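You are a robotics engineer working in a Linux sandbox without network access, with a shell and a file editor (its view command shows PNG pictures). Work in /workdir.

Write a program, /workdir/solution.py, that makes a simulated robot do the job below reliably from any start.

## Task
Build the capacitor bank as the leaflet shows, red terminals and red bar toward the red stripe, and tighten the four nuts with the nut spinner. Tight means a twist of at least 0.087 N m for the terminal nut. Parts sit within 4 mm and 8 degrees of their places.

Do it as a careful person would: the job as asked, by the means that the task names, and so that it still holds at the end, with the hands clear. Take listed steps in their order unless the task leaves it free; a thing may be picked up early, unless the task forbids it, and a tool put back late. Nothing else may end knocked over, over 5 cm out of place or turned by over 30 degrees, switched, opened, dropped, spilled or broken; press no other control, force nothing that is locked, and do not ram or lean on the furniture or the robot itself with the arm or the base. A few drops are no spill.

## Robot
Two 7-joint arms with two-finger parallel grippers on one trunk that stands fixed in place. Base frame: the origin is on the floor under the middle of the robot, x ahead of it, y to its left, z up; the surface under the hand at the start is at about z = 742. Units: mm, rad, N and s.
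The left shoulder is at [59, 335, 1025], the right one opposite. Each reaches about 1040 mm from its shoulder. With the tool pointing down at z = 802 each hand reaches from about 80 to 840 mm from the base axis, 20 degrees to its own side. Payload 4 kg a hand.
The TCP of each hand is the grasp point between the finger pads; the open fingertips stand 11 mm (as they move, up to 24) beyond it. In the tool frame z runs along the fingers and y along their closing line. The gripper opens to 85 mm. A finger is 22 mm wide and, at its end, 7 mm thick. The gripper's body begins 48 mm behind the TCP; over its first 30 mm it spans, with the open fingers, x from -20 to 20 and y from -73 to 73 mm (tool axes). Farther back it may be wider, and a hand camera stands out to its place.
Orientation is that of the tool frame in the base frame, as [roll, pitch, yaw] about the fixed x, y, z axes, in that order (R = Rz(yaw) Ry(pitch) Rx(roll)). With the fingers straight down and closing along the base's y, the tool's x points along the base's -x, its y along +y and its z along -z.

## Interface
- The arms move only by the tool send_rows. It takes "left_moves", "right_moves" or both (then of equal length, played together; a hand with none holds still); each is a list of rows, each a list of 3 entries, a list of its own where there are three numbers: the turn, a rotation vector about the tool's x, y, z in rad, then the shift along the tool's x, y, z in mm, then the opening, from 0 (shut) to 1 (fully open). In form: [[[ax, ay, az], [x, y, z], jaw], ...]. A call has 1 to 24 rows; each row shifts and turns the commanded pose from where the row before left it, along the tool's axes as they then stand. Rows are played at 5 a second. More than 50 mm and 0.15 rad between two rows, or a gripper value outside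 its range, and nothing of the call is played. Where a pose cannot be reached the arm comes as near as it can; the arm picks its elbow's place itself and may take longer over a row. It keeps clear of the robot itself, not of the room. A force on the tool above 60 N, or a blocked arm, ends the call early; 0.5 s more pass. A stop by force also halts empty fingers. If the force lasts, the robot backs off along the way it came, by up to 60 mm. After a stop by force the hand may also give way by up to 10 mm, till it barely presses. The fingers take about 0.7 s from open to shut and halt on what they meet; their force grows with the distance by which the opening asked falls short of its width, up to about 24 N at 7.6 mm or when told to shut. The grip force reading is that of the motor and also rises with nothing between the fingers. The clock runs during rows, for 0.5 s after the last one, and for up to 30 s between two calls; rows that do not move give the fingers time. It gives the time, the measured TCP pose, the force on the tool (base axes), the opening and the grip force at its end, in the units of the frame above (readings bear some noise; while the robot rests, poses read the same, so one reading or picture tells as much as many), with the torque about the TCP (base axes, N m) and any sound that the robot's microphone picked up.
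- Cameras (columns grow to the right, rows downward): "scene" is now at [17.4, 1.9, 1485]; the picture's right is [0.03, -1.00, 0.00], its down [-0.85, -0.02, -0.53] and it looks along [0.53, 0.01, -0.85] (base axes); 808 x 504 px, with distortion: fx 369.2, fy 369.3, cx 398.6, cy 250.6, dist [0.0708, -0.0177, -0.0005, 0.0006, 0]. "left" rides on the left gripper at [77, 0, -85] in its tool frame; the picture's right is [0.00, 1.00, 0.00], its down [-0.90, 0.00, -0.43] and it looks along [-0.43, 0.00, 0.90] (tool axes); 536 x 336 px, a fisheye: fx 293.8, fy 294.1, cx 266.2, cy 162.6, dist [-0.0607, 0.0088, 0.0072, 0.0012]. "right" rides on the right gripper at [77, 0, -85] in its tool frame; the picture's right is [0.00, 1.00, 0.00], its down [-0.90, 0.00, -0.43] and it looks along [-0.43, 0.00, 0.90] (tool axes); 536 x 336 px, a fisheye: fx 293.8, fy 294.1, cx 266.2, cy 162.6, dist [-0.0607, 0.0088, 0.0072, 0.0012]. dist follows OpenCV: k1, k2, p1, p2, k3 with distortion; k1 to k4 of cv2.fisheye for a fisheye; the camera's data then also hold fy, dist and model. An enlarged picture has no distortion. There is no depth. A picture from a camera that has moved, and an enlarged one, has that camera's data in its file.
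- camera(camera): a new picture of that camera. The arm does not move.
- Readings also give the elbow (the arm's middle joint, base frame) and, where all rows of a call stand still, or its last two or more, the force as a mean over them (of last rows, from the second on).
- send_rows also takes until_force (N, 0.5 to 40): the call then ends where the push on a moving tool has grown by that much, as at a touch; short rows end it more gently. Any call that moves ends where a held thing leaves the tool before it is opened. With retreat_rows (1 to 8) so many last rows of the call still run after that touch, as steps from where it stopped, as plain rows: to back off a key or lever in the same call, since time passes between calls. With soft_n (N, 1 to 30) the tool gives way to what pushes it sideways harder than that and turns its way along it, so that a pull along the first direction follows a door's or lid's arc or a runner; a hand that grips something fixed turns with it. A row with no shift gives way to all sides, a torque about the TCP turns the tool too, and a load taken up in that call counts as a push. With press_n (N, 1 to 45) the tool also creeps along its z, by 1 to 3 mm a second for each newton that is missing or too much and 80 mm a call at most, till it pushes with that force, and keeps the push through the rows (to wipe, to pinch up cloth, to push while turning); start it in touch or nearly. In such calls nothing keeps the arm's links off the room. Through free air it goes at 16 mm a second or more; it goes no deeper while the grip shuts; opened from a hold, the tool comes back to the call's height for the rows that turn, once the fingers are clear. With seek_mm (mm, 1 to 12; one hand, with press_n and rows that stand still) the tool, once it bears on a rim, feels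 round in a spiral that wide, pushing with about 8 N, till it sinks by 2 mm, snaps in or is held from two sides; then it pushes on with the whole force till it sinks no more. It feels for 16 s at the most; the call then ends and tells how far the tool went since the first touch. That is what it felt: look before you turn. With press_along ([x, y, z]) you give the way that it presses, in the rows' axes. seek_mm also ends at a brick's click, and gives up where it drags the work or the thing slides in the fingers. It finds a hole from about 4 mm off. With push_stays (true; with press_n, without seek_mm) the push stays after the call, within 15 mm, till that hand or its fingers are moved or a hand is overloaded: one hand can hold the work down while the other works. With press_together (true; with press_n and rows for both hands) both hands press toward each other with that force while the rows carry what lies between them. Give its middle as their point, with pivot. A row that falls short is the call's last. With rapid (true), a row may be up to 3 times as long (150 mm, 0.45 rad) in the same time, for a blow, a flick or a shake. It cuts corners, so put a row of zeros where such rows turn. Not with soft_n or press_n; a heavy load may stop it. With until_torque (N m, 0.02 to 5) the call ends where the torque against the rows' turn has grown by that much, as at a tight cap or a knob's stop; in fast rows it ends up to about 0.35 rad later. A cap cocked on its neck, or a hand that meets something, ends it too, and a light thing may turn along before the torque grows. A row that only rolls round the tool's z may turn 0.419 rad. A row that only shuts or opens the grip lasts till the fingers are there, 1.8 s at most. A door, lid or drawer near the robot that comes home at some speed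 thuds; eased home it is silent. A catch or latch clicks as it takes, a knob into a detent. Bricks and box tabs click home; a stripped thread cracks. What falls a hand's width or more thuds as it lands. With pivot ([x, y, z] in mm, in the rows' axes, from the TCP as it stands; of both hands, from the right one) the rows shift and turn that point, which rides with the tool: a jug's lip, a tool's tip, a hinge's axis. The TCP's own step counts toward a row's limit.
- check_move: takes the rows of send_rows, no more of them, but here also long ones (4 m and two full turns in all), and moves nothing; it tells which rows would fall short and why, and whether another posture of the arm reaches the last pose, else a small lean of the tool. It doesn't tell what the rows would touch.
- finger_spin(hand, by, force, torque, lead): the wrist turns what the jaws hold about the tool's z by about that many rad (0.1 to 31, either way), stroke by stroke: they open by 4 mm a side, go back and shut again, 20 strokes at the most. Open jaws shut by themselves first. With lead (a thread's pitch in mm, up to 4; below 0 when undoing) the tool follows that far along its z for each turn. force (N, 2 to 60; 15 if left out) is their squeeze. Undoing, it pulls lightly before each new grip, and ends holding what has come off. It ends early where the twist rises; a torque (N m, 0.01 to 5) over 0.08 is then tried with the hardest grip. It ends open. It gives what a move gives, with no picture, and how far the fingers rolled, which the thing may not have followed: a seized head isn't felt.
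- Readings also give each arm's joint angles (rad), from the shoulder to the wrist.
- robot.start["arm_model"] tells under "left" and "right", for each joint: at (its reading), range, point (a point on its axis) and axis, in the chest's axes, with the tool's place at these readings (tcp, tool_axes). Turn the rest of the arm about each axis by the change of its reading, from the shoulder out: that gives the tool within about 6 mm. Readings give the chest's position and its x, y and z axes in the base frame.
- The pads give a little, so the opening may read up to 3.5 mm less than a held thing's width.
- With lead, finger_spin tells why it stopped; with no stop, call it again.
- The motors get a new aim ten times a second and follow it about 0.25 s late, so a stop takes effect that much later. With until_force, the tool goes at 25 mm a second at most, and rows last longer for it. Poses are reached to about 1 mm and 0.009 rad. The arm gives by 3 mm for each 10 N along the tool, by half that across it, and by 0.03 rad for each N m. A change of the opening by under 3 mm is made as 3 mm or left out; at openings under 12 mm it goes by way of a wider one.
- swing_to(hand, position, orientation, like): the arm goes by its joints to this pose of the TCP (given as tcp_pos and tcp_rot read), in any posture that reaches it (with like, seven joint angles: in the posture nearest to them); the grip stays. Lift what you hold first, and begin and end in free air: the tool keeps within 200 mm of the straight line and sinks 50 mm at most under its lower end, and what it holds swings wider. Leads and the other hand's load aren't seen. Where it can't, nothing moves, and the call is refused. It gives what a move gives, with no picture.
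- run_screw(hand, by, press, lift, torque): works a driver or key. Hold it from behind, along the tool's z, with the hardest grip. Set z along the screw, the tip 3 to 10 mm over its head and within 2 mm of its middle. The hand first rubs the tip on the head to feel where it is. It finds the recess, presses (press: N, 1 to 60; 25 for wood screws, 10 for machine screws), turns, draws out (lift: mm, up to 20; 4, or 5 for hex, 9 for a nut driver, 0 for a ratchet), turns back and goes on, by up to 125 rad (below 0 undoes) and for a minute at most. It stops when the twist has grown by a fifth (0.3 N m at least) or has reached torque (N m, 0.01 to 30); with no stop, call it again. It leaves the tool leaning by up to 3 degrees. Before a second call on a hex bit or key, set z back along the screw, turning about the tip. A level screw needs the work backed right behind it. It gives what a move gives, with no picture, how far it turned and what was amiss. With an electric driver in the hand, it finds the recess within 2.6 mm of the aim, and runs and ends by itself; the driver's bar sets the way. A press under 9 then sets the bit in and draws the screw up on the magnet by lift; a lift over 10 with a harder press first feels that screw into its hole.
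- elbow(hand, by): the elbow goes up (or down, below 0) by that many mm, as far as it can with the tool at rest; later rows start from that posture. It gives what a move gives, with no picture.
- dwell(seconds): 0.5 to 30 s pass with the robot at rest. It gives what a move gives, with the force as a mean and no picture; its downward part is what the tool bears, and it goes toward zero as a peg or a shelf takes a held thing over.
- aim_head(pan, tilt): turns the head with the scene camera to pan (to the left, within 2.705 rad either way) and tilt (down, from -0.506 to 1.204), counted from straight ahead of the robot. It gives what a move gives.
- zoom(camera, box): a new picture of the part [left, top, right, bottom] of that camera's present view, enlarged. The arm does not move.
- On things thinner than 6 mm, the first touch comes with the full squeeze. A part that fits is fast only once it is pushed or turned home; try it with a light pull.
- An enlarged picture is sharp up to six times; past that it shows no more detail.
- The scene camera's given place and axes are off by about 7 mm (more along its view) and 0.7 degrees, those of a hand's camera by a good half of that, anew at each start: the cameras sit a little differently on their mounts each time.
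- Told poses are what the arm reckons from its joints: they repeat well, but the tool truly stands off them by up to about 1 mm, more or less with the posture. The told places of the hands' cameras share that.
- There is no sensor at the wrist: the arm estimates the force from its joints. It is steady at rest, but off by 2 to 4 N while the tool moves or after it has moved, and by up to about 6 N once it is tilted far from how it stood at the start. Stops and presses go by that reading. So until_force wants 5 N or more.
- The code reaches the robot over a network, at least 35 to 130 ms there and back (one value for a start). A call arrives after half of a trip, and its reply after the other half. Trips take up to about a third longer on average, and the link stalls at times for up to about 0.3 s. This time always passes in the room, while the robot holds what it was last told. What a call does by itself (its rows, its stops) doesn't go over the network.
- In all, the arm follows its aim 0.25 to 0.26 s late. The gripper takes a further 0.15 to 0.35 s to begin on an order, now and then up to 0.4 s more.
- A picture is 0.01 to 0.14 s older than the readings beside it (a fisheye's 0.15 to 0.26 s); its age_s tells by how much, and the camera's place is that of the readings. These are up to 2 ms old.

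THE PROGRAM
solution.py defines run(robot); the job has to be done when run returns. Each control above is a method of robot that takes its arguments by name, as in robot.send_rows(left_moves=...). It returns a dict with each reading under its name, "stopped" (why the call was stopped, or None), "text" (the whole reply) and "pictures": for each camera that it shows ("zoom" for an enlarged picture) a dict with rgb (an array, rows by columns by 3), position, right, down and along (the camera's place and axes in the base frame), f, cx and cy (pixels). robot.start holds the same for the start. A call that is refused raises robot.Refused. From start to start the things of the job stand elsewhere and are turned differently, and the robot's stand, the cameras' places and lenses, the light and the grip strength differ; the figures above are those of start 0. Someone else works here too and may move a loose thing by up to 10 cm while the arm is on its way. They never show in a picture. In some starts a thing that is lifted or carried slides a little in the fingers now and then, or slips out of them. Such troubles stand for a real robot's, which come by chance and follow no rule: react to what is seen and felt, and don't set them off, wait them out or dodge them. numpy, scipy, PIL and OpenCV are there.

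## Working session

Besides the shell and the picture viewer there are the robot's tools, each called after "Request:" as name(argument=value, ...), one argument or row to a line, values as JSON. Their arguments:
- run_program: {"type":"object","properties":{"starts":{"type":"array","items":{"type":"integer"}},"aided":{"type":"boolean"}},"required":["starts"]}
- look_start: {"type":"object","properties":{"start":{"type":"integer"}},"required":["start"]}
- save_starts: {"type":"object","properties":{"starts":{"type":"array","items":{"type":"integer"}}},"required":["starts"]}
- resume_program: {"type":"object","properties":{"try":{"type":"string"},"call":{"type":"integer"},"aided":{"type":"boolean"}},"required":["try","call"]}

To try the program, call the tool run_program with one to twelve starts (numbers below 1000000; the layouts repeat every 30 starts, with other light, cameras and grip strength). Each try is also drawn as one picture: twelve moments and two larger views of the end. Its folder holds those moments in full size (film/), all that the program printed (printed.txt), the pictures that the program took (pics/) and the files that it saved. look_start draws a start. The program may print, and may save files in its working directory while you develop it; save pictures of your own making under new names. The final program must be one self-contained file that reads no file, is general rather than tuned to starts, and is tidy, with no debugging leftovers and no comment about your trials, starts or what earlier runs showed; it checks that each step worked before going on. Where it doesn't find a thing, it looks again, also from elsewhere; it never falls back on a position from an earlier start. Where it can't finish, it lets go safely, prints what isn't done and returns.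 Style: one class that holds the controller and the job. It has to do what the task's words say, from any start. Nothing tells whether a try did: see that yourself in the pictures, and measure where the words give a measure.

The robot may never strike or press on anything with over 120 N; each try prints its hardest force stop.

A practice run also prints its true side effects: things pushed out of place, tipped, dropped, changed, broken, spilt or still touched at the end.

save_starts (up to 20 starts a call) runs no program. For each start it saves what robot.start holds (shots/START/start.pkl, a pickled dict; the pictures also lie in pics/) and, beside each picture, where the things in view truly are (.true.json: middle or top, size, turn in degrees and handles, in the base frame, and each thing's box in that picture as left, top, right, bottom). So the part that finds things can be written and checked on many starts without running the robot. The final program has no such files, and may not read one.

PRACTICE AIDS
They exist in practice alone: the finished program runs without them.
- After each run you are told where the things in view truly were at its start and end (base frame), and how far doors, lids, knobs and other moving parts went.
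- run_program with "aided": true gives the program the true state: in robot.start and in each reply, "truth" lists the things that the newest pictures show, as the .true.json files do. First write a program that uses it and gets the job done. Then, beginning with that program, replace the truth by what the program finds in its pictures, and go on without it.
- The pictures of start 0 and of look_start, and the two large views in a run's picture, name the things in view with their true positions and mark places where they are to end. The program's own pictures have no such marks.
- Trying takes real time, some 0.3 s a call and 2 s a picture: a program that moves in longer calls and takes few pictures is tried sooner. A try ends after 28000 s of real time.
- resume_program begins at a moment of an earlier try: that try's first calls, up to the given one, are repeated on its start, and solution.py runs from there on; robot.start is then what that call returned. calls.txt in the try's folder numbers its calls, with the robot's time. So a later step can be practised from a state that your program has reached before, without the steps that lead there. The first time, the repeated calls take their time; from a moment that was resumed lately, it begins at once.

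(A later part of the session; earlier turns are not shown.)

```bash
cd /workdir; cat mk.sh; cat dev/hook.py; cat dev/x1.py; cat dev/x2.py; cat dev/t.py
```

```text
#!/bin/bash
cd /workdir; cat src/main.py dev/hook.py dev/$1.py > solution.py; python3 -m py_compile solution.py && date


import pickle,time,traceback,os,glob,sys
np.set_printoptions(precision=2,suppress=True,linewidth=220)
class Spy:
    def __init__(s,r,n=0): s._r=r;s.start=r.start;s.Refused=r.Refused;s.n=n;s.t=0
    def __getattr__(s,k):
        f=getattr(s._r,k)
        def g(**a):
            r=f(**a);s.n+=1;s.t=r.get('t',s.t)
            if r.get('stopped') or k in('finger_spin','run_screw') or any(x in a for x in('press_n','until_torque')):
                print(f'   [{s.n}] {k}',{x:y for x,y in a.items() if 'moves' not in x},'=>',[l for l in r['text'].split('\n') if not l.startswith(('left_','right_','t:','chest','head'))])
            return r
        return g
def P6(T): return '(%.1f %.1f %.1f | %.1f %.1f %.1f)'%(*T[:3,3],*np.degrees(Rotation.from_matrix(T[:3,:3]).as_euler('xyz')))
def overlay(v,kind,pose,blockers=(),sc=2):
    P,px,n,c=Builder.find_edges(v,kind,pose,0.7,list(blockers)+v.get('gripper',[]))
    im=cv2.resize(np.clip(v['rgb'][...,::-1]*100,0,255).astype(np.uint8),None,fx=sc,fy=sc,interpolation=cv2.INTER_CUBIC)
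    u=project(v,place(pose,P));m=abs(((u-px)*n).sum(1))
    for a,cc,mm in zip(u,c,m): cv2.circle(im,tuple(int(x) for x in np.round((a+.5)*sc-.5)),2,(0,255,0) if cc>.3 and mm<.45 else (255,0,255),-1)
    return cv2.resize(im,None,fx=1/sc,fy=1/sc,interpolation=cv2.INTER_AREA)
def slim(v): return {k:(x.astype(np.float16) if k=='rgb' else x) for k,x in v.items() if k not in('maps','smooth')}
_fit=Builder.fit
def fit(self,views,kind,guess,spread,spans=(4,2,1,.7),blockers=(),camera_spread=(0,)*6):
    r=_fit(self,views,kind,guess,spread,spans,blockers,camera_spread);n=self.robot.n
    who=sys._getframe(1).f_code.co_name
    print(f'   [{n}] fit {kind} q={r[1]:.2f} {P6(r[0])} d={P6(inv(guess)@r[0])}'+(f' mount {P6(r[2])}' if any(camera_spread) else ''))
    tag=f'f{n:04d}_{kind.replace(" ","")}'
    while os.path.exists(tag+'.jpg'): tag+='b'
    v=dict(views[-1],camera=views[-1]['camera']@r[2])
    cv2.imwrite(tag+'.jpg',overlay(v,kind,r[0],blockers))
    if SAVEFITS: pickle.dump(([slim(v) for v in views],kind,guess,spread,spans,blockers,camera_spread,r),open(tag+'.pkl','wb'))
    return r
Builder.fit=fit
def trace(name):
    f=getattr(Builder,name)
    def g(self,*a,**k):
        d=lambda x:P6(x) if isinstance(x,np.ndarray) and x.shape==(4,4) else '%.2f'%x if isinstance(x,float) else '['+', '.join(map(d,x))+']' if isinstance(x,(tuple,list)) else str(x)
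        r=f(self,*a,**k);h=a[0] if a and isinstance(a[0],str) and a[0] in HANDS else None
        print(f'[{self.robot.n} t{self.robot.t:.0f}] {name}',*[d(x) for x in a if not isinstance(x,dict)],'->',d(r),*(['F',self.readings[h+'_force'],'w',self.readings[h+'_width']] if h and name in('lower','grip') else []))
        return r
    setattr(Builder,name,g)
for _n in('survey','sight','calibrate','plan','pick','lower','grip','check_hold','let_go'):
    if hasattr(Builder,_n): trace(_n)
SAVEFITS=True
def mark(b,tag=''):
    b.call('dwell',seconds=.5)
    d={k:v for k,v in b.__dict__.items() if k not in('robot','readings')}
    if d.get('overview'): d['overview']=slim(d['overview'])
    pickle.dump(d,open(f'state{b.robot.n}.pkl','wb'));print(f'=== MARK {tag} call {b.robot.n} t {b.robot.t}')
def begin(robot,resume=None):
    if robot.start['t']<1: return Builder(Spy(robot))
    run_,n=resume
    b=Builder.__new__(Builder);b.__dict__.update(pickle.load(open(glob.glob(f'/workdir/runs/{run_}*/state{n}.pkl')[0],'rb')))
    if b.overview: b.overview['rgb']=b.overview['rgb'].astype(np.float32)
    b.robot=Spy(robot,n);b.readings=robot.start;return b
def snap(b,cam,tag,point=None,radius=60):
    v=b.look(cam,point,radius) if cam in HANDS else b.zoom('scene',point)
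    cv2.imwrite(f's{b.robot.n:04d}_{tag}.png',np.clip(v['rgb'][...,::-1]*100,0,255).astype(np.uint8));pickle.dump(slim(v),open(f's{b.robot.n:04d}_{tag}.pkl','wb'));return v
def scenebox(b,P,w=70):
    u=project(b.overview,P);L=b.lens['scene'];c=(u-b.overview['centre'])/b.overview['f'];c=c*(1+.07*(c@c))*L['f']+[L['cx'],L['cy']]
    return [c[0]-w,c[1]-w*.62,c[0]+w,c[1]+w*.62]
def install(b,name,seats_of,entry,opening):
    b.find(name)
    ease,hand,grasp,seat=b.plan(name,seats_of());k=[np.allclose(s,seat) for s in seats_of()].index(True)
    if hand not in b.correction: b.find('plate',hand)
    b.use(hand)
    assert b.pick(hand,name,grasp)
    b.check_hold(hand)
    goal=seats_of()[k]@grasp
    b.travel(hand,goal@frame((-50,0,0)))
    v=b.look(hand,b.things['plate'][:3,3]+[0,0,50*(kind_of(name)!='capacitor')],95);v['gripper'].append((b.tool(hand)@b.held[hand][1],SOLIDS[kind_of(name)]))
    for n in (['plate'] if 'capa' in name else ['plate','capacitor 1','capacitor 2'] if name=='barrier' else ['plate','barrier']): b.measure(hand,n,v)
    seat=seats_of()[k]
    b.move(hand,lifted(seat@grasp,max(entry+8,CRUISE-(seat@grasp)[2,3])));b.move(hand,lifted(seat@grasp,entry+8))
    b.check_hold(hand)
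    goal=seat@inv(b.held[hand][1])
    b.settle(hand,lifted(goal,entry+2));print('settled',P6(inv(lifted(goal,entry+2))@b.tool(hand)))
    b.lower(hand,lifted(goal,-3));print('seat err',P6(inv(seat)@b.tool(hand)@b.held[hand][1]))
    b.let_go(hand,opening);b.mounted.append(name);b.things[name]=seat
    b.measure(hand,name,b.look(hand,seat[:3,3]+[0,0,80*('capa' in name)],60))
    print('rel plate',P6(inv(b.things['plate'])@b.things[name]))
    mark(b,name);return hand
def run(robot):
    b=begin(robot)
    try:
        b.survey();b.find('plate');mark(b,'plate')
        P=lambda:b.things['plate']
        install(b,'capacitor 1',lambda:[P()@flat(-31,0,4)],25,62)
        install(b,'capacitor 2',lambda:[P()@flat(31,0,4)],25,62)
        def mid():
            a,c=(b.things[f'capacitor {i}'][:3,3] for i in(1,2));m=(a+c)/2
            return flat(m[0],m[1],P()[2,3]+84,np.arctan2(*(c-a)[1::-1]))
        install(b,'barrier',lambda:[mid(),mid()@flat(0,0,0,np.pi)],16,14)
        def bar(r):
            B=b.things['barrier'];B=B@flat(0,0,0,np.pi*(np.cos(yaw_of(B)-yaw_of(P()))<0))
            return [B@flat(0,0,5.3,np.pi*r)@flat(0,-11,0)]
        install(b,'red bar',lambda:bar(0),10.7,10)
        h=install(b,'blue bar',lambda:bar(1),10.7,10)
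        snap(b,h,'bank',P()[:3,3]+[0,0,90],60)
    except Exception: traceback.print_exc(file=sys.stdout)
def st(b,h,tag,ref=np.eye(4)):
    r=b.readings;print(f'[{b.robot.n} t{b.robot.t:.0f}] {tag}',P6(inv(ref)@b.tool(h)),'F',r[h+'_force'],'T',r[h+'_wrist_torque'],'w',r[h+'_width'],'q7',r[h+'_joint angles'][6],[l for l in r['text'].split('\n') if 'ound' in l or 'hear' in l])
def run(robot):
    b=begin(robot,('009',250));R=lambda *a:Rotation.from_euler('xyz',a,degrees=True).as_rotvec()
    b.correction={'left':frame((-1.55,3.73,4.49),R(.22,.23,.23)),'right':frame((-1,2.85,5.3),R(-.05,-.26,.07))};b.level={'left':741.9,'right':740.9}
    try:
        h='left';b.find('holder',h)
        for i,x in enumerate(PEGS): b.things[f'nut {i+1}']=b.things['holder']@flat(x,0,PEG_TOP)
        P=b.things['plate'];seat=P@flat(31,-11,PLATE_TOP+STUD_TOP)
        g=max((grasp_on('nut',y) for y in GRIPS['nut'][3]),key=lambda g:b.ease(h,b.things['nut 1']@g,20,'nut 1','holder')-.1*abs(b.roll(h,b.things['nut 1']@g)))
        assert b.pick(h,'nut 1',g);b.check_hold(h)
        tool=min((seat@downward(0,0,24,a) for a in(0,np.pi)),key=lambda T:abs(b.roll(h,T)-1.2));print('roll',b.roll(h,tool))
        b.travel(h,tool)
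        for dz in(45,25):
            b.move(h,lifted(tool,dz));b.things['stud']=seat;v=b.look(h,seat[:3,3],15)
            seat=b.fit([v],'stud',seat,(2,2,.4,0,0,0),(2.5,1.5,1,.7))[0]
        b.check_hold(h)
        hold=b.held[h][1];tool[:3,3]=seat[:3,3]-tool[:3,:3]@hold[:3,3]
        b.settle(h,lifted(tool,2.5));ref=flat(*tool[:3,3],yaw_of(tool));st(b,h,'over',ref);snap(b,h,'over',seat[:3,3],20)
        mark(b,'over stud');pickle.dump((tool,seat),open('x.pkl','wb'))
        b.lower(h,lifted(tool,-4),5);st(b,h,'touch',ref);snap(b,h,'touch',seat[:3,3],20)
        for i in range(4):
            T=b.tool(h);b.play(h,[T@frame(turn=(0,0,.25*k)) for k in(1,2,3)],press_n=5);st(b,h,'turn',ref)
        snap(b,h,'turned',seat[:3,3],20)
        b.play(h,b.line(h,lifted(b.tool(h),4),1),until_force=6);st(b,h,'pull',ref);snap(b,h,'pulled',seat[:3,3],20)
    except Exception: traceback.print_exc(file=sys.stdout)
import sys,pickle,glob,numpy as np,cv2,time
sys.path[:0]=['/workdir','/workdir/src']
from mont import mont
from main import *
np.set_printoptions(precision=2,suppress=True,linewidth=200)
def logs(pat='00[78]*'):
    return {f.split('/')[-2]:pickle.load(open(f,'rb')) for f in sorted(glob.glob(f'/workdir/runs/{pat}/log.pkl'))}
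KN={'capacitor clamp plate':'plate','brown stud capacitor':'capacitor','cream insulating barrier':'barrier','red bus bar':'red bar','blue bus bar':'blue bar','wooden peg holder':'holder','nut spinner':'spinner','capacitor bank leaflet':'leaflet','terminal nut':'nut'}
def blank():
    b=Builder.__new__(Builder);b.gain={};b.correction={};return b
def bal(v):
    v=dict(v)
    if v['rgb'].dtype==np.uint8: v['rgb']=blank().balanced('x',v['rgb'])
    return v
def truepose(t):
    k=KN[t['name']];T=flat(*t['centre'][:2],t['foot_top_z'][0],np.radians(t['yaw']))
    if k=='leaflet': T=T@flat(0,-96,0)
    if k=='spinner': T=T@flat(-19.5,0,14.5)
    return T
def show(v): return np.clip(v['rgb'][...,::-1]*100,0,255).astype(np.uint8)
def rdtool(rd,h): return frame(rd[h+'_tcp_pos'],Rotation.from_euler('xyz',rd[h+'_tcp_rot']).as_rotvec())
def overlay(v,kind,pose,blockers=(),sc=2,crop=True):
    P,px,n,c=Builder.find_edges(v,kind,pose,0.7,list(blockers)+v.get('gripper',[]))
    im=cv2.resize(show(v),None,fx=sc,fy=sc,interpolation=cv2.INTER_CUBIC);u=project(v,place(pose,P))
    m=abs(((u-px)*n).sum(1))
    for a,cc,mm in zip(u,c,m): cv2.circle(im,tuple(int(x) for x in np.round((a+.5)*sc-.5)),1+(sc>1),(0,255,0) if cc>.3 and mm<.45 else (255,0,255),-1)
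    if crop and len(u):
        c=(u.min(0)+u.max(0))/2*sc;h=(u.max(0)-u.min(0)).max()*sc/2+25
        im=cv2.getRectSubPix(im,(int(2*h),int(2*h)),tuple(map(float,c)));im=cv2.resize(im,(400,400),interpolation=cv2.INTER_AREA)
    return im
def ld(run,name):
    a=list(pickle.load(open(glob.glob(f'/workdir/runs/{run}*/{name}*.pkl')[0],'rb')))
    for v in a[0]: v['rgb']=v['rgb'].astype(np.float32)
    return a
def lds(run,name):
    v=pickle.load(open(glob.glob(f'/workdir/runs/{run}*/{name}*.pkl')[0],'rb'));v['rgb']=v['rgb'].astype(np.float32);return v
def P6(T): return '(%.2f %.2f %.2f | %.2f %.2f %.2f)'%(*T[:3,3],*np.degrees(Rotation.from_matrix(T[:3,:3]).as_euler('xyz')))
```

```bash
cd /workdir; sed -n 262,552p src/main.py
```

```text
def far_edge(outline, eye, inside, outside="any"):
    return level_edge(outline, inside, outside, ~facing(outline, eye))


def slab_edge(outline, thickness, eye, inside, keep=slice(None)):
    """The border of a flat piece: the foot of the sides that face the eye, and the top of the others."""
    points = outline[0] + np.outer(~facing(outline, eye), (0, 0, thickness))
    return level_edge((points, outline[1]), inside, keep=keep)


def hole(outline):
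    return outline[0], -outline[1]


def flanks(centres, axis, radius, eye, inside, outside="any"):
    """The two side lines of a round rod as the eye sees them."""
    toward = np.cross(axis, np.cross(eye - centres, axis))
    distance = norm(toward, axis=1, keepdims=True)
    toward, cosine = toward / distance, np.minimum(np.reshape(radius, (-1, 1)) / distance, 1)
    normals = [cosine * toward + side * np.sqrt(1 - cosine ** 2) * np.cross(axis, toward) for side in (-1, 1)]
    points = np.vstack([centres + np.reshape(radius, (-1, 1)) * normal for normal in normals])
    return points, np.tile(axis, (len(points), 1)).astype(float), np.vstack(normals), inside, outside


def hexagon(z):
    turns = [flat(0, 0, z, side * np.pi / 3) for side in range(6)]
    points = np.vstack([place(turn, grid([5], np.linspace(-2, 2, 5), [0])) for turn in turns])
    return points, np.repeat([turn[:3, 0] for turn in turns], 5, axis=0)


def edges(kind, eye):
    """The edges by which a thing is measured, as seen from eye; all in the thing's own frame."""
    if kind == "plate":
        found = [far_edge(contour(0, 0, 74.3, 41.3, 1, 4.9, 4), eye, "not mat", "mat"),
                 level_edge(contour(0, -36.5, 50, 3.4, 0, PLATE_TOP, 4), "reddish", "grey")]
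        for x in RINGS:
            found += [far_edge(circle(x, 0, 30, 28.2, 4), eye, "dark"), far_edge(hole(circle(x, 0, 25.6, 27.3, 4)), eye, "dark")]
        return found
    if kind == "capacitor":
        found = [far_edge(circle(0, 0, 24.8, 78, 3), eye, "reddish"),
                 level_edge(hole(circle(0, 0, 19.6, 79.8, 3)), "reddish", "dark"),
                 level_edge(circle(0, ROWS[0], 9.1, 80.3, 1.5), "red")]
        return found + [far_edge(circle(0, y, 5.9, COLLAR_TOP - 0.5, 1.5), eye, "grey") for y in ROWS]
    if kind == "barrier":
        return [slab_edge(contour(0, 0, 46, 23, 3, 0, 3), 2.5, eye, "light")] + [
            slab_edge(hole(contour(x, y, 7.5, 6.3, 6.3, 0)), 2.5, eye, "light") for x in RINGS for y in ROWS]
    if kind in BARS:
        outline = contour(0, 0, 41, 7, 2, 0, 1.5)
        return [slab_edge(outline, 2.7, eye, "tan", abs(outline[0][:, 0]) > 22),
                level_edge(contour(0, -5.2, 8.5, 1.25, 0, 26.6, 1.2), "tan")] + [
            slab_edge(hole(contour(x, 0, 4.5, 3.5, 3.5, 0, 1.5)), 2.7, eye, "tan") for x in RINGS]
    if kind == "holder":
        return [slab_edge(contour(0, 0, 80, 18, 1, 0, 4), 7.5, eye, "tan")]
    if kind == "nut":
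        return [level_edge(hexagon(NUT_HEIGHT), "grey")]
    if kind == "stud":
        return [level_edge(circle(0, 0, 2.2, 0, 0.6), "any"), far_edge(circle(0, 0, 2.9, -0.8, 0.6), eye, "grey"),
                flanks(grid([0], [0], np.arange(-4.5, -1, 0.6)), (0, 0, 1), 2.9, eye, "grey")]
    found = []
    for first, last, radii, colour in SPINNER_SIDES:
        stations = np.arange(first, last + 1, 2.0)
        radius = np.interp(stations, np.linspace(first, last, len(radii)), radii)
        found.append(flanks(grid(stations, [0], [0]), (1, 0, 0), radius, eye, colour))
    for x, radius, way, inside, outside in SPINNER_BANDS:
        points, normals = (place(frame(turn=(0, np.pi / 2, 0)), part) for part in circle(0, 0, radius, 0, radius / 7))
        points += (x, 0, 0)
        front = np.sum((eye - points)[:, 1:] * normals[:, 1:], axis=1) > 0.5 * norm((eye - points)[:, 1:], axis=1)
        found.append((points[front], np.cross((1, 0, 0), normals[front]), np.tile((way, 0.0, 0.0), (front.sum(), 1)), inside, outside))
    return found


class Builder:
    """Controls both arms and does the job."""

    def __init__(self, robot):
        self.robot = robot
        self.readings = robot.start
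        self.opening = {hand: FULL_OPENING for hand in HANDS}
        self.lens = robot.start["pictures"]
        self.correction = {}
        self.gain = {}
        self.level = {hand: TABLE for hand in HANDS}
        self.things = {}
        self.mounted = []
        self.held = {}
        self.overview = None

    # Arms

    def call(self, name, **arguments):
        self.readings = getattr(self.robot, name)(**arguments)
        return self.readings

    def tool(self, hand):
        turn = Rotation.from_euler("xyz", self.readings[hand + "_tcp_rot"]).as_rotvec()
        return frame(self.readings[hand + "_tcp_pos"], turn)

    def play(self, hand, poses, **options):
        """Sends the hand through these poses and tells why it was stopped, if it was."""
        rows = []
        for before, after in zip([self.tool(hand)] + poses, poses):
            step = inv(before) @ after
            rows.append([turn_of(step).tolist(), step[:3, 3].tolist(), self.opening[hand] / FULL_OPENING])
        for first in range(0, len(rows), 24):
            stopped = self.call("send_rows", **{hand + "_moves": rows[first:first + 24]}, **options)["stopped"]
            if stopped:
                return stopped
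        return None

    def line(self, hand, goal, step=40.0, turn=0.13):
        """Poses along the straight way to goal."""
        start = self.tool(hand)
        shift, spin = goal[:3, 3] - start[:3, 3], turn_of(inv(start) @ goal)
        count = int(max(1, np.ceil(norm(shift) / step), np.ceil(norm(spin) / turn)))
        return [frame(shift * part) @ start @ frame(turn=spin * part) for part in np.arange(1, count + 1) / count]

    def follow(self, hand, poses):
        """Plays poses through free air; the hand has to arrive."""
        stopped = self.play(hand, poses)
        miss = inv(poses[-1]) @ self.tool(hand)
        if stopped or norm(miss[:3, 3]) > 10 or norm(turn_of(miss)) > 0.05:
            raise RuntimeError(f"the {hand} hand did not arrive ({stopped or 'out of reach'})")

    def move(self, hand, goal, step=40.0):
        self.follow(hand, self.line(hand, goal, step))

    def settle(self, hand, goal, within=0.25):
        """Moves to goal and corrects what the arm misses sideways."""
        for _ in range(4):
            self.move(hand, goal, 25)
            if norm((self.tool(hand) - goal)[:2, 3]) < within:
                return

    def lower(self, hand, goal, force=8.0):
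        """Goes gently to goal, or until it touches something, and tells how many mm short it ended."""
        self.play(hand, self.line(hand, goal, 4), until_force=force)
        return self.tool(hand)[2, 3] - goal[2, 3]

    def grip(self, hand, opening):
        """Drives the fingers to that opening and returns the one that they reach."""
        self.opening[hand] = float(opening)
        self.play(hand, [self.tool(hand)] * 3)
        return self.readings[hand + "_width"]

    @staticmethod
    def bearing(hand, position):
        """Distance and direction of a position from the hand's shoulder, seen from above."""
        x, y = position[:2] - SHOULDER[hand][:2]
        return np.hypot(x, y), np.arctan2(y, x)

    @staticmethod
    def reach(height):
        """How far from its shoulder a downward hand gets at that height."""
        return np.sqrt((UPPER_ARM + FOREARM - 10) ** 2 - (height + WRIST_TO_TCP - SHOULDER["left"][2]) ** 2)

    def roll(self, hand, pose):
        """The wrist's roll in that downward pose; at zero the camera is on the far side."""
        return wrap(yaw_of(pose) - self.bearing(hand, pose[:3, 3])[1])

    def above(self, hand, position, height, roll):
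        """The reachable downward pose at that height that is nearest to position."""
        distance, direction = self.bearing(hand, position)
        distance = np.clip(distance, 250, self.reach(height))
        x, y = SHOULDER[hand][:2] + distance * np.array([np.cos(direction), np.sin(direction)])
        return downward(x, y, height, direction + roll)

    def swing(self, hand, goal, joints=None):
        """Goes to goal by the joints; unless told otherwise, with the elbow straight up."""
        if joints is None:
            wrist = place(goal, (0, 0, -WRIST_TO_TCP))
            distance, direction = self.bearing(hand, wrist)
            span = norm(wrist - SHOULDER[hand])
            bend = np.arccos(min(1, (span ** 2 - UPPER_ARM ** 2 - FOREARM ** 2) / (2 * UPPER_ARM * FOREARM)))
            lean = np.arcsin(distance / span) - np.arcsin(FOREARM * np.sin(bend) / span)
            joints = [-SIDE[hand] * direction, lean, 0, bend, 0, np.pi - lean - bend, -SIDE[hand] * self.roll(hand, goal)]
        orientation = Rotation.from_matrix(goal[:3, :3]).as_euler("xyz")
        reply = self.call("swing_to", hand=hand, position=goal[:3, 3].tolist(), orientation=orientation.tolist(),
                          like=[float(angle) for angle in joints])
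        if reply["stopped"]:
            raise RuntimeError(f"the {hand} arm was stopped ({reply['stopped']})")

    def travel(self, hand, goal):
        """Takes a downward hand over everything on the table to the place above goal."""
        start, end = self.tool(hand)[:3, 3], goal[:3, 3]
        roll = self.roll(hand, self.tool(hand))
        corners = [start] + [np.r_[point[:2], max(point[2], CRUISE)] for point in (start, end)]
        poses = []
        for first, last in zip(corners, corners[1:]):
            count = int(np.ceil(norm(last - first) / 32))
            poses += [self.above(hand, point, point[2], roll) for point in np.linspace(first, last, count + 1)[1:]]
        if poses:
            self.follow(hand, poses)
        self.swing(hand, self.above(hand, end, corners[-1][2], np.clip(self.roll(hand, goal), -2.9, 2.9)))

    def park(self, hand):
        """Takes the hand up and aside, out of the way of the head's camera and of the other arm."""
        direction = 0.0 if hand == "left" else -0.4
        x, y = SHOULDER[hand][:2] + 345 * np.array([np.cos(direction), np.sin(direction)])
        if norm(self.tool(hand)[:3, 3] - (x, y, 1180)) > 20:
            self.travel(hand, downward(x, y, 1180, direction + SIDE[hand] * np.pi / 2))

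    # Pictures

    def zoom(self, camera, box):
        """An enlarged picture with its camera's frame. A hand's camera is placed from the TCP, which reads truer."""
        picture = self.robot.zoom(camera=camera, box=[float(edge) for edge in box])["pictures"]["zoom"]
        axes = np.column_stack([picture["right"], picture["down"], picture["along"]])
        pose = frame(picture["position"], Rotation.from_matrix(axes).as_rotvec())
        if camera in HANDS:
            pose[:3, 3] = self.tool(camera)[:3, 3] + pose[:3, :3] @ MOUNT[:3, :3].T @ MOUNT[:3, 3]
        return {"rgb": self.balanced(camera, picture["rgb"]), "f": picture["f"], "centre": (picture["cx"], picture["cy"]),
                "camera": pose @ self.correction.get(camera, np.eye(4))}

    def balanced(self, camera, rgb):
        """The picture without its colour cast, judged by the mat where enough of it shows."""
        rgb = rgb.astype(np.float32)
        red, green, blue = cv2.split(rgb)
        mat = (red < 0.7 * green) & (abs(blue - 1.05 * green) < 0.2 * green) & (green > 30)
        if mat.mean() > 0.15 or camera not in self.gain:
            self.gain[camera] = MAT / np.median(rgb[mat] if mat.any() else rgb.reshape(-1, 3), axis=0)
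        return rgb * self.gain[camera]

    def look(self, hand, point, radius):
        """An enlarged picture of the hand's camera that holds everything within radius of point."""
        self.call("dwell", seconds=0.5)
        lens = self.lens[hand]
        seen = place(inv(self.tool(hand) @ MOUNT @ self.correction.get(hand, np.eye(4))), point)
        angle = np.arctan2(norm(seen[:2]), seen[2])
        bent = angle * (1 + lens["dist"][0] * angle ** 2)
        middle = seen[:2] / max(norm(seen[:2]), 1e-6) * bent * lens["f"] + (lens["cx"], lens["cy"])
        size = np.array(lens["rgb"].shape[1::-1])
        half = np.clip(lens["f"] * np.arctan2(radius, norm(seen)), 55, 0.45 * size.min())
        middle = np.clip(middle, half, size - half)
        view = self.zoom(hand, np.r_[middle - half, middle + half])
        view["gripper"] = [(self.tool(hand), gripper_solids(self.readings[hand + "_width"])[4:])]
        return view

    @staticmethod
    def search(view, kind, low, high, height, count=1, cell=2.0):
        """The places between the corners low and high where a level thing of that kind fits the picture best.

        Returns pairs of a score from 0 to 1 and a frame, the best first.
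        """
        maps = colour_maps(view["rgb"])
        pad = int(max(norm(points[:, :2], axis=1).max() for _, points, _ in PATCHES[kind]) / cell) + 2
        xs, ys = (start + cell * np.arange(-pad, (end - start) // cell + pad) for start, end in zip(low, high))
        rows, columns = len(xs) - 2 * pad, len(ys) - 2 * pad
        plane = np.stack(np.meshgrid(xs, ys, [height], indexing="ij"), axis=-1)[:, :, 0]
        layers = {}
        for colour, points, _ in PATCHES[kind]:
            for z in set(points[:, 2]):
                pixels = project(view, plane + (0, 0, z)).astype(np.float32)
                layers[colour, z] = cv2.remap(maps[colour], pixels, None, cv2.INTER_LINEAR, borderValue=0.2)
        yaws = np.radians(np.arange(-120, -59, 2) if kind == "leaflet" else np.arange(-180, 180, 4))
        best, best_yaw = np.zeros((rows, columns)), np.zeros((rows, columns))
        for yaw in yaws:
            total = 0
            for colour, points, weight in PATCHES[kind]:
                cells = np.rint(place(flat(0, 0, 0, yaw), points)[:, :2] / cell).astype(int) + pad
                found = sum(layers[colour, z][i:i + rows, j:j + columns] for (i, j), z in zip(cells, points[:, 2]))
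                total = total + weight * np.log(0.02 + found / len(points))
            score = np.exp(total / sum(weight for _, _, weight in PATCHES[kind]))
            best_yaw[score > best] = yaw
            best = np.maximum(best, score)
        places = []
        for _ in range(count):
            i, j = np.unravel_index(best.argmax(), best.shape)
            places.append((best[i, j], flat(xs[i + pad], ys[j + pad], height, best_yaw[i, j])))
            best[np.hypot(*np.ogrid[-i:rows - i, -j:columns - j]) * cell < 35] = 0
        return places

    @staticmethod
    def find_edges(view, kind, pose, span, blockers):
        """Looks up to span mm to both sides of the thing's edges.

        Returns, for each edge point in plain view: the point, the pixel where the edge was found,
        the edge's normal in mm per pixel, and how clear the edge was (0 to 1).
        """
        eye = view["camera"][:3, 3]
        if "maps" not in view:
            view["maps"], view["smooth"] = colour_maps(view["rgb"]), cv2.GaussianBlur(view["rgb"], (0, 0), 0.8)
        results = []
        for points, tangents, normals, inside, outside in edges(kind, place(inv(pose), eye)):
            spots = place(pose, points)
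            distance = norm(eye - spots, axis=1, keepdims=True)
            steps = np.r_[1.5:30:1.5, 30:90:3]
            rays = spots[:, None] + steps[:, None] * ((eye - spots) / distance)[:, None]
            pixels = project(view, spots)
            clear = ((pixels > 4) & (pixels < np.array(view["rgb"].shape[1::-1]) - 5)).all(axis=1)
            for other, solids in [(pose, SOLIDS[kind][1:])] + blockers:
```

View /workdir/start0/pics/000_scene.png

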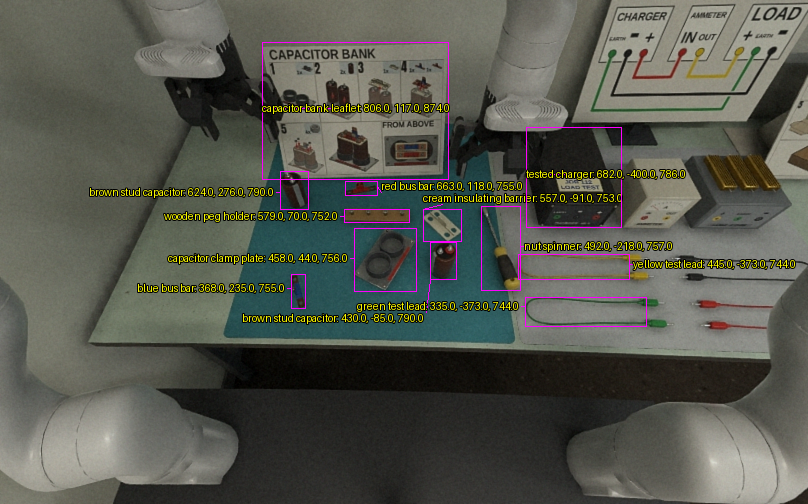

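```bash
cd /workdir; cat runs/011_start43/printed.txt | tail -40; ls runs/011_start43 runs/009_start43 | head -120; nproc; free -g
```

```text
   [256] fit holder q=1.00 (550.8 106.5 741.5 | 0.0 0.0 -79.2) d=(0.4 -0.3 -0.4 | 0.0 0.0 0.8)
[256 t441] sight left holder [546. 102. 742.] -> True
   [261] fit nut q=1.00 (539.0 168.5 757.9 | 0.0 0.0 -79.3) d=(-0.1 -0.0 0.7 | 0.0 0.0 -0.0)
[263 t454] lower left (539.0 168.5 782.2 | 180.0 -0.0 -49.3) -> 0.22 F [-0.8, -0.1, 0.7] w 20.3
[268 t459] grip left 0 -> 10.10 F [-1.2, -1.0, 0.7] w 10.1
[269 t460] pick left nut 1 (0.0 0.0 24.3 | 180.0 0.0 30.0) -> True
   [271] fit nut q=1.00 (538.7 167.8 781.6 | -0.2 -0.2 -79.1) d=(-0.0 -0.1 0.5 | 0.0 0.1 0.2)
[271 t461] check_hold left -> True
roll 2.233821107286099
   [276] fit stud q=0.87 (422.5 19.8 842.1 | 0.0 0.0 -92.9) d=(1.3 0.7 -0.0 | 0.0 0.0 0.0)
   [279] fit stud q=0.94 (422.4 19.4 842.1 | 0.0 0.0 -92.9) d=(0.3 0.0 -0.0 | 0.0 0.0 0.0)
   [281] fit nut q=1.00 (422.5 20.5 866.9 | -0.3 0.0 56.9) d=(-0.1 -0.1 -0.1 | 0.0 0.0 -0.1)
[281 t477] check_hold left -> True
[285 t480] over (0.5 -0.7 2.7 | -179.8 -0.4 -0.2) F [-1.3, 0.8, 1.9] T [-0.38, -0.21, -0.07] w 10.1 q7 -2.201 []
=== MARK over stud call 288 t 482.4
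   [289] send_rows {'until_force': 5} => ["left joints allow a turn about the tool's z of: [6.283, -1.745]", "stopped in row 2 (left hand): the force on the tool changed by as much as was asked; the commanded pose now lies on the row's line, as far along as the tool got"]
[289 t483] lower left (422.4 19.6 862.0 | 180.0 0.0 87.1) 5 -> 4.34 F [-1.3, 0.4, 2.5] w 10.1
[289 t483] touch (1.3 0.3 0.3 | -179.9 -0.0 -0.2) F [-1.3, 0.4, 2.5] T [0.01, -0.32, -0.04] w 10.1 q7 -2.194 []
   [292] send_rows {'press_n': 5} => ["left joints allow a turn about the tool's z of: [5.411, -2.443]"]
[292 t486] turn (0.5 0.5 0.0 | -180.0 -0.3 -43.1) F [-1.9, 1.5, 3.9] T [-0.03, -0.12, 0.0] w 10.1 q7 -1.576 []
   [293] send_rows {'press_n': 5} => ["left joints allow a turn about the tool's z of: [4.712, -3.316]"]
[293 t488] turn (0.4 0.5 -0.1 | -180.0 -0.2 -86.2) F [-1.6, 0.5, 4.9] T [-0.01, -0.3, -0.03] w 10.1 q7 -0.941 []
   [294] send_rows {'press_n': 5} => ["left joints allow a turn about the tool's z of: [4.014, -4.014]"]
[294 t490] turn (0.2 0.2 -0.2 | -179.9 0.0 -129.1) F [-3.1, 2.2, 6.2] T [-0.02, -0.13, -0.16] w 10.1 q7 -0.314 []
   [295] send_rows {'press_n': 5} => ["left joints allow a turn about the tool's z of: [3.142, -4.712]"]
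[295 t491] turn (0.3 0.5 -0.4 | -180.0 0.1 -171.9) F [-2.0, 2.0, 5.7] T [-0.04, -0.14, -0.14] w 10.1 q7 0.312 []
[298 t494] pull (0.5 -0.1 0.8 | 179.9 0.2 -171.9) F [-1.3, 0.5, -1.9] T [-0.09, -0.25, -0.12] w 10.1 q7 0.316 []
runs/009_start43:
calls.txt
f0010_plate.jpg
f0010_plate.pkl
f0031_plate.jpg
f0031_plate.pkl
f0038_capacitor.jpg
f0038_capacitor.pkl
f0059_capacitor.jpg
f0059_capacitor.pkl
f0066_capacitor.jpg
f0066_capacitor.pkl
f0079_capacitor.jpg
f0079_capacitor.pkl
f0083_plate.jpg
f0083_plate.pkl
f0087_capacitor.jpg
f0087_capacitor.pkl
f0096_capacitor.jpg
f0096_capacitor.pkl
f0101_capacitor.jpg
f0101_capacitor.pkl
f0106_capacitor.jpg
f0106_capacitor.pkl
f0116_capacitor.jpg
f0116_capacitor.pkl
f0120_plate.jpg
f0120_plate.pkl
f0124_capacitor.jpg
f0124_capacitor.pkl
f0133_capacitor.jpg
f0133_capacitor.pkl
f0138_barrier.jpg
f0138_barrier.pkl
f0145_barrier.jpg
f0145_barrier.pkl
f0155_barrier.jpg
f0155_barrier.pkl
f0159_capacitor.jpg
f0159_capacitor.pkl
f0159_capacitorb.jpg
f0159_capacitorb.pkl
f0159_plate.jpg
f0159_plate.pkl
f0163_barrier.jpg
f0163_barrier.pkl
f0172_barrier.jpg
f0172_barrier.pkl
f0179_redbar.jpg
f0179_redbar.pkl
f0179_redbarb.jpg
f0179_redbarb.pkl
f0186_redbar.jpg
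f0186_redbar.pkl
f0186_redbarb.jpg
f0186_redbarb.pkl
f0195_redbar.jpg
f0195_redbar.pkl
f0199_barrier.jpg
f0199_barrier.pkl
f0199_plate.jpg
f0199_plate.pkl
f0203_redbar.jpg
f0203_redbar.pkl
f0212_redbar.jpg
f0212_redbar.pkl
f0217_bluebar.jpg
f0217_bluebar.pkl
f0217_bluebarb.jpg
f0217_bluebarb.pkl
f0222_bluebar.jpg
f0222_bluebar.pkl
f0222_bluebarb.jpg
f0222_bluebarb.pkl
f0232_bluebar.jpg
f0232_bluebar.pkl
f0236_barrier.jpg
f0236_barrier.pkl
f0236_plate.jpg
f0236_plate.pkl
f0240_bluebar.jpg
f0240_bluebar.pkl
f0249_bluebar.jpg
f0249_bluebar.pkl
film
film.png
pics
printed.txt
s0252_bank.pkl
s0252_bank.png
solution.py
state134.pkl
state173.pkl
state213.pkl
state250.pkl
state32.pkl
state97.pkl

runs/011_start43:
calls.txt
f0256_holder.jpg
f0256_holder.pkl
f0261_nut.jpg
f0261_nut.pkl
f0271_nut.jpg
f0271_nut.pkl
f0276_stud.jpg
f0276_stud.pkl
f0279_stud.jpg
f0279_stud.pkl
f0281_nut.jpg
f0281_nut.pkl
film
film.png
pics
printed.txt
s0287_over.pkl
s0287_over.png
s0291_touch.pkl
s0291_touch.png
2
               total        used        free      shared  buff/cache   available
Mem:               3           0           3           0           0           3
Swap:              0           0           0
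```

```bash
cd /workdir; cat mont.py; cat dev/d4.py; cat dev/ik.py; cat dev/lay.py; cat dev/dims.py; ls runs/011_start43 shots; python3 - <<'E'
import cv2,numpy as np
ims=[cv2.resize(cv2.imread(f),(500,500)) for f in ['runs/009_start43/s0252_bank.png','runs/011_start43/s0287_over.png']]
cv2.imwrite('/tmp/a.png',np.hstack(ims))
E
```

```text
import sys,cv2,numpy as np
def mont(out,files,cols=2,scale=1.0):
    ims=[cv2.imread(f) if isinstance(f,str) else f for f in files]
    ims=[cv2.resize(i,None,fx=scale,fy=scale,interpolation=cv2.INTER_AREA if scale<1 else cv2.INTER_CUBIC) for i in ims]
    h=max(i.shape[0] for i in ims);w=max(i.shape[1] for i in ims)
    rows=(len(ims)+cols-1)//cols
    M=np.zeros((rows*h,cols*w,3),np.uint8)
    for k,i in enumerate(ims):
        M[k//cols*h:k//cols*h+i.shape[0],k%cols*w:k%cols*w+i.shape[1]]=i
    cv2.imwrite(out,M)
if __name__=='__main__':
    mont(sys.argv[1],sys.argv[4:],int(sys.argv[2]),float(sys.argv[3]))
from dims import *
b=blank();R=lambda *a:Rotation.from_euler('xyz',a,degrees=True).as_rotvec();c=frame((-2.15,2.1,2.23),R(.23,.34,.18))
V=old(6,'right',('spin',));W=[dict(v,camera=v['camera']@c) for v in V]
P=flat(495,-202,756,np.radians(-7))@flat(-19.5,0,0)
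P,q,_=b.fit(W,'spinner',P,(3,3,2,0,.03,.03),(4,3,2,1.5,1));print(P6(P),q)
Ps,_=joint([['spinner',P,[(v,0) for v in V],[]]],[c],None,1.5,prior=1,fixmount=True);print(P6(Ps[0]))
mont('/tmp/a.png',[overlay(v,'spinner',P,crop=False) for v in W],3,.5)
from t import *
d=pickle.load(open('../shots/3/start.pkl','rb'));AM=d['arm_model']
def fk(h,q,full=False):
    m=AM[h];T=np.eye(4);pts=[]
    for a,p,x,q0 in zip(q,m['point'],m['axis'],m['at']):
        pts.append(place(T,p)+[0,0,1024.7]);T=T@frame(p)@frame(turn=np.array(x)/norm(x)*(a-q0))@frame(-np.array(p))
    E=np.eye(4);E[:3,:3]=np.array(m['tool_axes']).T;E[:3,3]=m['tcp'];T=frame((0,0,1024.7))@T@E
    return (T,np.array(pts)) if full else T
def ik(h,G,q):
    q=np.array(q,float);q0=q.copy();e=lambda q:(lambda D:np.r_[D[:3,3]/300,turn_of(D)])(inv(fk(h,q))@G)
    for i in range(80):
        r=e(q);J=np.column_stack([(e(q+1e-5*u)-r)/1e-5 for u in np.eye(7)]);Jp=J.T@inv(J@J.T+1e-3*np.eye(6))
        dq=-Jp@r+(np.eye(7)-np.linalg.pinv(J)@J)@(q0-q)*.1*(i<60);q+=dq*min(1,.3/abs(dq).max())
    return q,norm(e(q))
if __name__=='__main__':
  for h,sg in(('right',1),('left',-1)):
    for H,psi in(((450,-20,1030),50),((450,-20,1030),70),((450,-20,1030),90),((420,0,1030),80)):
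        H=np.array(H)*[1,sg,1];psi=np.radians(psi)*sg
        T0=downward(*H,psi+np.pi);q,_=ik(h,T0,[.7,.4,0,1.4,0,1.3,2.8*1] if 0 else [.68,.4,0,1.4,0,1.3,-2.5])
        G=T0@frame(turn=(0,-np.pi/2,0));out=[]
        qs=q.copy()
        for a in np.linspace(0,np.pi/2,7)[1:]: q,e=ik(h,T0@frame(turn=(0,-a,0)),q)
        path=np.array([fk(h,qs+(q-qs)*t)[:3,3] for t in np.linspace(0,1,9)])
        print(h,H,np.degrees(psi),'x',G[:3,0],'z',G[:3,2],'\n   q0',qs,'q',q,'%.3f'%e,'elbow',fk(h,q,1)[1][3],'dev',(path-H).min(0),(path-H).max(0))
import json,numpy as np
SH={'L':np.array([59,335.]),'R':np.array([59,-335.])}
short={'capacitor clamp plate':'plate','brown stud capacitor':'cap','cream insulating barrier':'barr','red bus bar':'red','blue bus bar':'blue','wooden peg holder':'hold','nut spinner':'spin'}
def things(s): return json.load(open(f'/workdir/shots/{s}/pics/000_scene.true.json'))['things']
if __name__=='__main__':
  for s in range(15):
    o=[]
    for t in things(s):
        if t['name'] in short:
            c=np.array(t['centre'][:2]);o.append(f"{short[t['name']]}({c[0]:.0f},{c[1]:.0f},{t['yaw']:.0f})L{np.linalg.norm(c-SH['L']):.0f}R{np.linalg.norm(c-SH['R']):.0f}")
    print(s,' '.join(o))
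from t import *
import main
def old(n,h,tags):
    out=[]
    for e in pickle.load(open(glob.glob(f'/workdir/runs/{n:03d}*/log.pkl')[0],'rb')):
        if e['cam']==h and e['tag'] in tags:
            p=e['pic'];T=frame(p['position'],Rotation.from_matrix(np.c_[p['right'],p['down'],p['along']]).as_rotvec());tool=rdtool(e['last'],h)
            T[:3,3]=tool[:3,3]+T[:3,:3]@MOUNT[:3,:3].T@MOUNT[:3,3]
            out.append(bal(dict(rgb=p['rgb'],f=p['f'],centre=(p['cx'],p['cy']),camera=T,gripper=[(tool,gripper_solids(e['last'][h+'_width'])[4:])])))
    return out
def joint(groups,mounts,nets,span=.8,verbose=True,prior=.5,fixmount=False):
    """groups: [kind,pose,[(view,mountindex)],blockers]; learns (dr,dz) per edge set, the poses and the mounts"""
    E=main.edges;kinds=sorted({g[0] for g in groups});ns={k:len(E(k,np.array([50,50,200.]))) for k in kinds};o={};n=0
    for k in kinds: o[k]=n;n+=2*ns[k]
    obs=[]
    for gi,(k,P,vs,bl) in enumerate(groups):
        for v,m in vs:
            w=dict(v,camera=v['camera']@mounts[m])
            for i in range(ns[k]):
                es=E(k,place(inv(P),w['camera'][:3,3]))[i]
                if not len(es[0]): continue
                main.edges=lambda *a:[es]
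                pts,px,nr,c=Builder.find_edges(w,k,P,span,bl+v['gripper']);main.edges=E
                if not len(pts): continue
                idx=[np.argmin(norm(es[0]-p,axis=1)) for p in pts]
                obs.append((gi,v,m,i,pts,es[2][idx],px,nr,c))
    N=n+4*len(groups)+6*len(mounts)
    def un(x):
        return [g[1]@flat(*x[n+4*i:n+4*i+3],x[n+4*i+3]/50) for i,g in enumerate(groups)],[M@frame(x[N-6*len(mounts)+6*j:][:3],x[N-6*len(mounts)+6*j:][3:6]/200) for j,M in enumerate(mounts)]
    def res(x):
        Ps,Ms=un(x);r=[]
        for gi,v,m,i,pts,nm,px,nr,c in obs:
            j=o[groups[gi][0]]+2*i
            r.append(((project(dict(v,camera=v['camera']@Ms[m]),place(Ps[gi],pts+x[j]*nm+[0,0,x[j+1]]))-px)*nr).sum(1))
        return np.concatenate(r)
    c=np.concatenate([ob[8] for ob in obs]);x=np.zeros(N);r0=res(x);J=np.column_stack([(res(1e-3*u)-r0)/1e-3 for u in np.eye(N)])
    pr=np.r_[np.full(n,1/prior**2),np.full(N-n,.01)]
    if fixmount: pr[N-6*len(mounts):]=1e6
    for tol in(.5,.3,.2,.2,.2):
        r=r0+J@x;w=c/(1+(r/tol)**2)**2*10;x=-np.linalg.solve(J.T*w@J+np.diag(pr),J.T*w@r0)
    r=r0+J@x;Ps,Ms=un(x)
    if verbose:
        ids=np.concatenate([[o[groups[ob[0]][0]]+2*ob[3]]*len(ob[8]) for ob in obs])
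        for k in kinds:
            print(k,' '.join('[%d dr%+.2f dz%+.2f mad%.2f c%.1f]'%(i,x[o[k]+2*i],x[o[k]+2*i+1],np.median(abs(r[ids==o[k]+2*i])),c[ids==o[k]+2*i].mean()) for i in range(ns[k]) if (ids==o[k]+2*i).any()))
    return Ps,Ms
if __name__=='__main__':
    b=blank();G=[];M=[]
    for n,h in((5,'right'),(6,'left')):
        V=old(n,h,('roll','shift','tilt'))
        P,q,c=b.fit(V,'plate',flat(405,76,742,np.radians(-100)),(10,10,10,0,0,.05),(14,10,7,4,2,1,.7),camera_spread=(5,5,5,.01,.01,.01));print(P6(P),q,P6(c))
        G.append(['plate',P,[(v,len(M)) for v in V],[]]);M.append(c)
    Ps,Ms=joint(G,M,None,1.2,prior=2)
    for P,m in zip(Ps,Ms): print(P6(P),P6(m))
    for n in(5,6): print('free BA',P6(inv(MOUNT)@pickle.load(open(f'/tmp/ba{n}tcp.pkl','rb'))[2]),pickle.load(open(f'/tmp/ba{n}tcp.pkl','rb'))[0][8])
    mont('/tmp/a.png',[overlay(dict(v,camera=v['camera']@M[1]),'plate',G[1][1],crop=False)[150:950,150:950] for v in (V[1],V[13])],2,1)
runs/011_start43:
calls.txt
f0256_holder.jpg
f0256_holder.pkl
f0261_nut.jpg
f0261_nut.pkl
f0271_nut.jpg
f0271_nut.pkl
f0276_stud.jpg
f0276_stud.pkl
f0279_stud.jpg
f0279_stud.pkl
f0281_nut.jpg
f0281_nut.pkl
film
film.png
pics
printed.txt
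s0287_over.pkl
s0287_over.png
s0291_touch.pkl
s0291_touch.png
s0297_turned.pkl
s0297_turned.png
s0300_pulled.pkl
s0300_pulled.png
solution.py
state288.pkl
x.pkl

shots:
0
1
10
11
12
13
14
2
3
4
5
6
7
8
9
```

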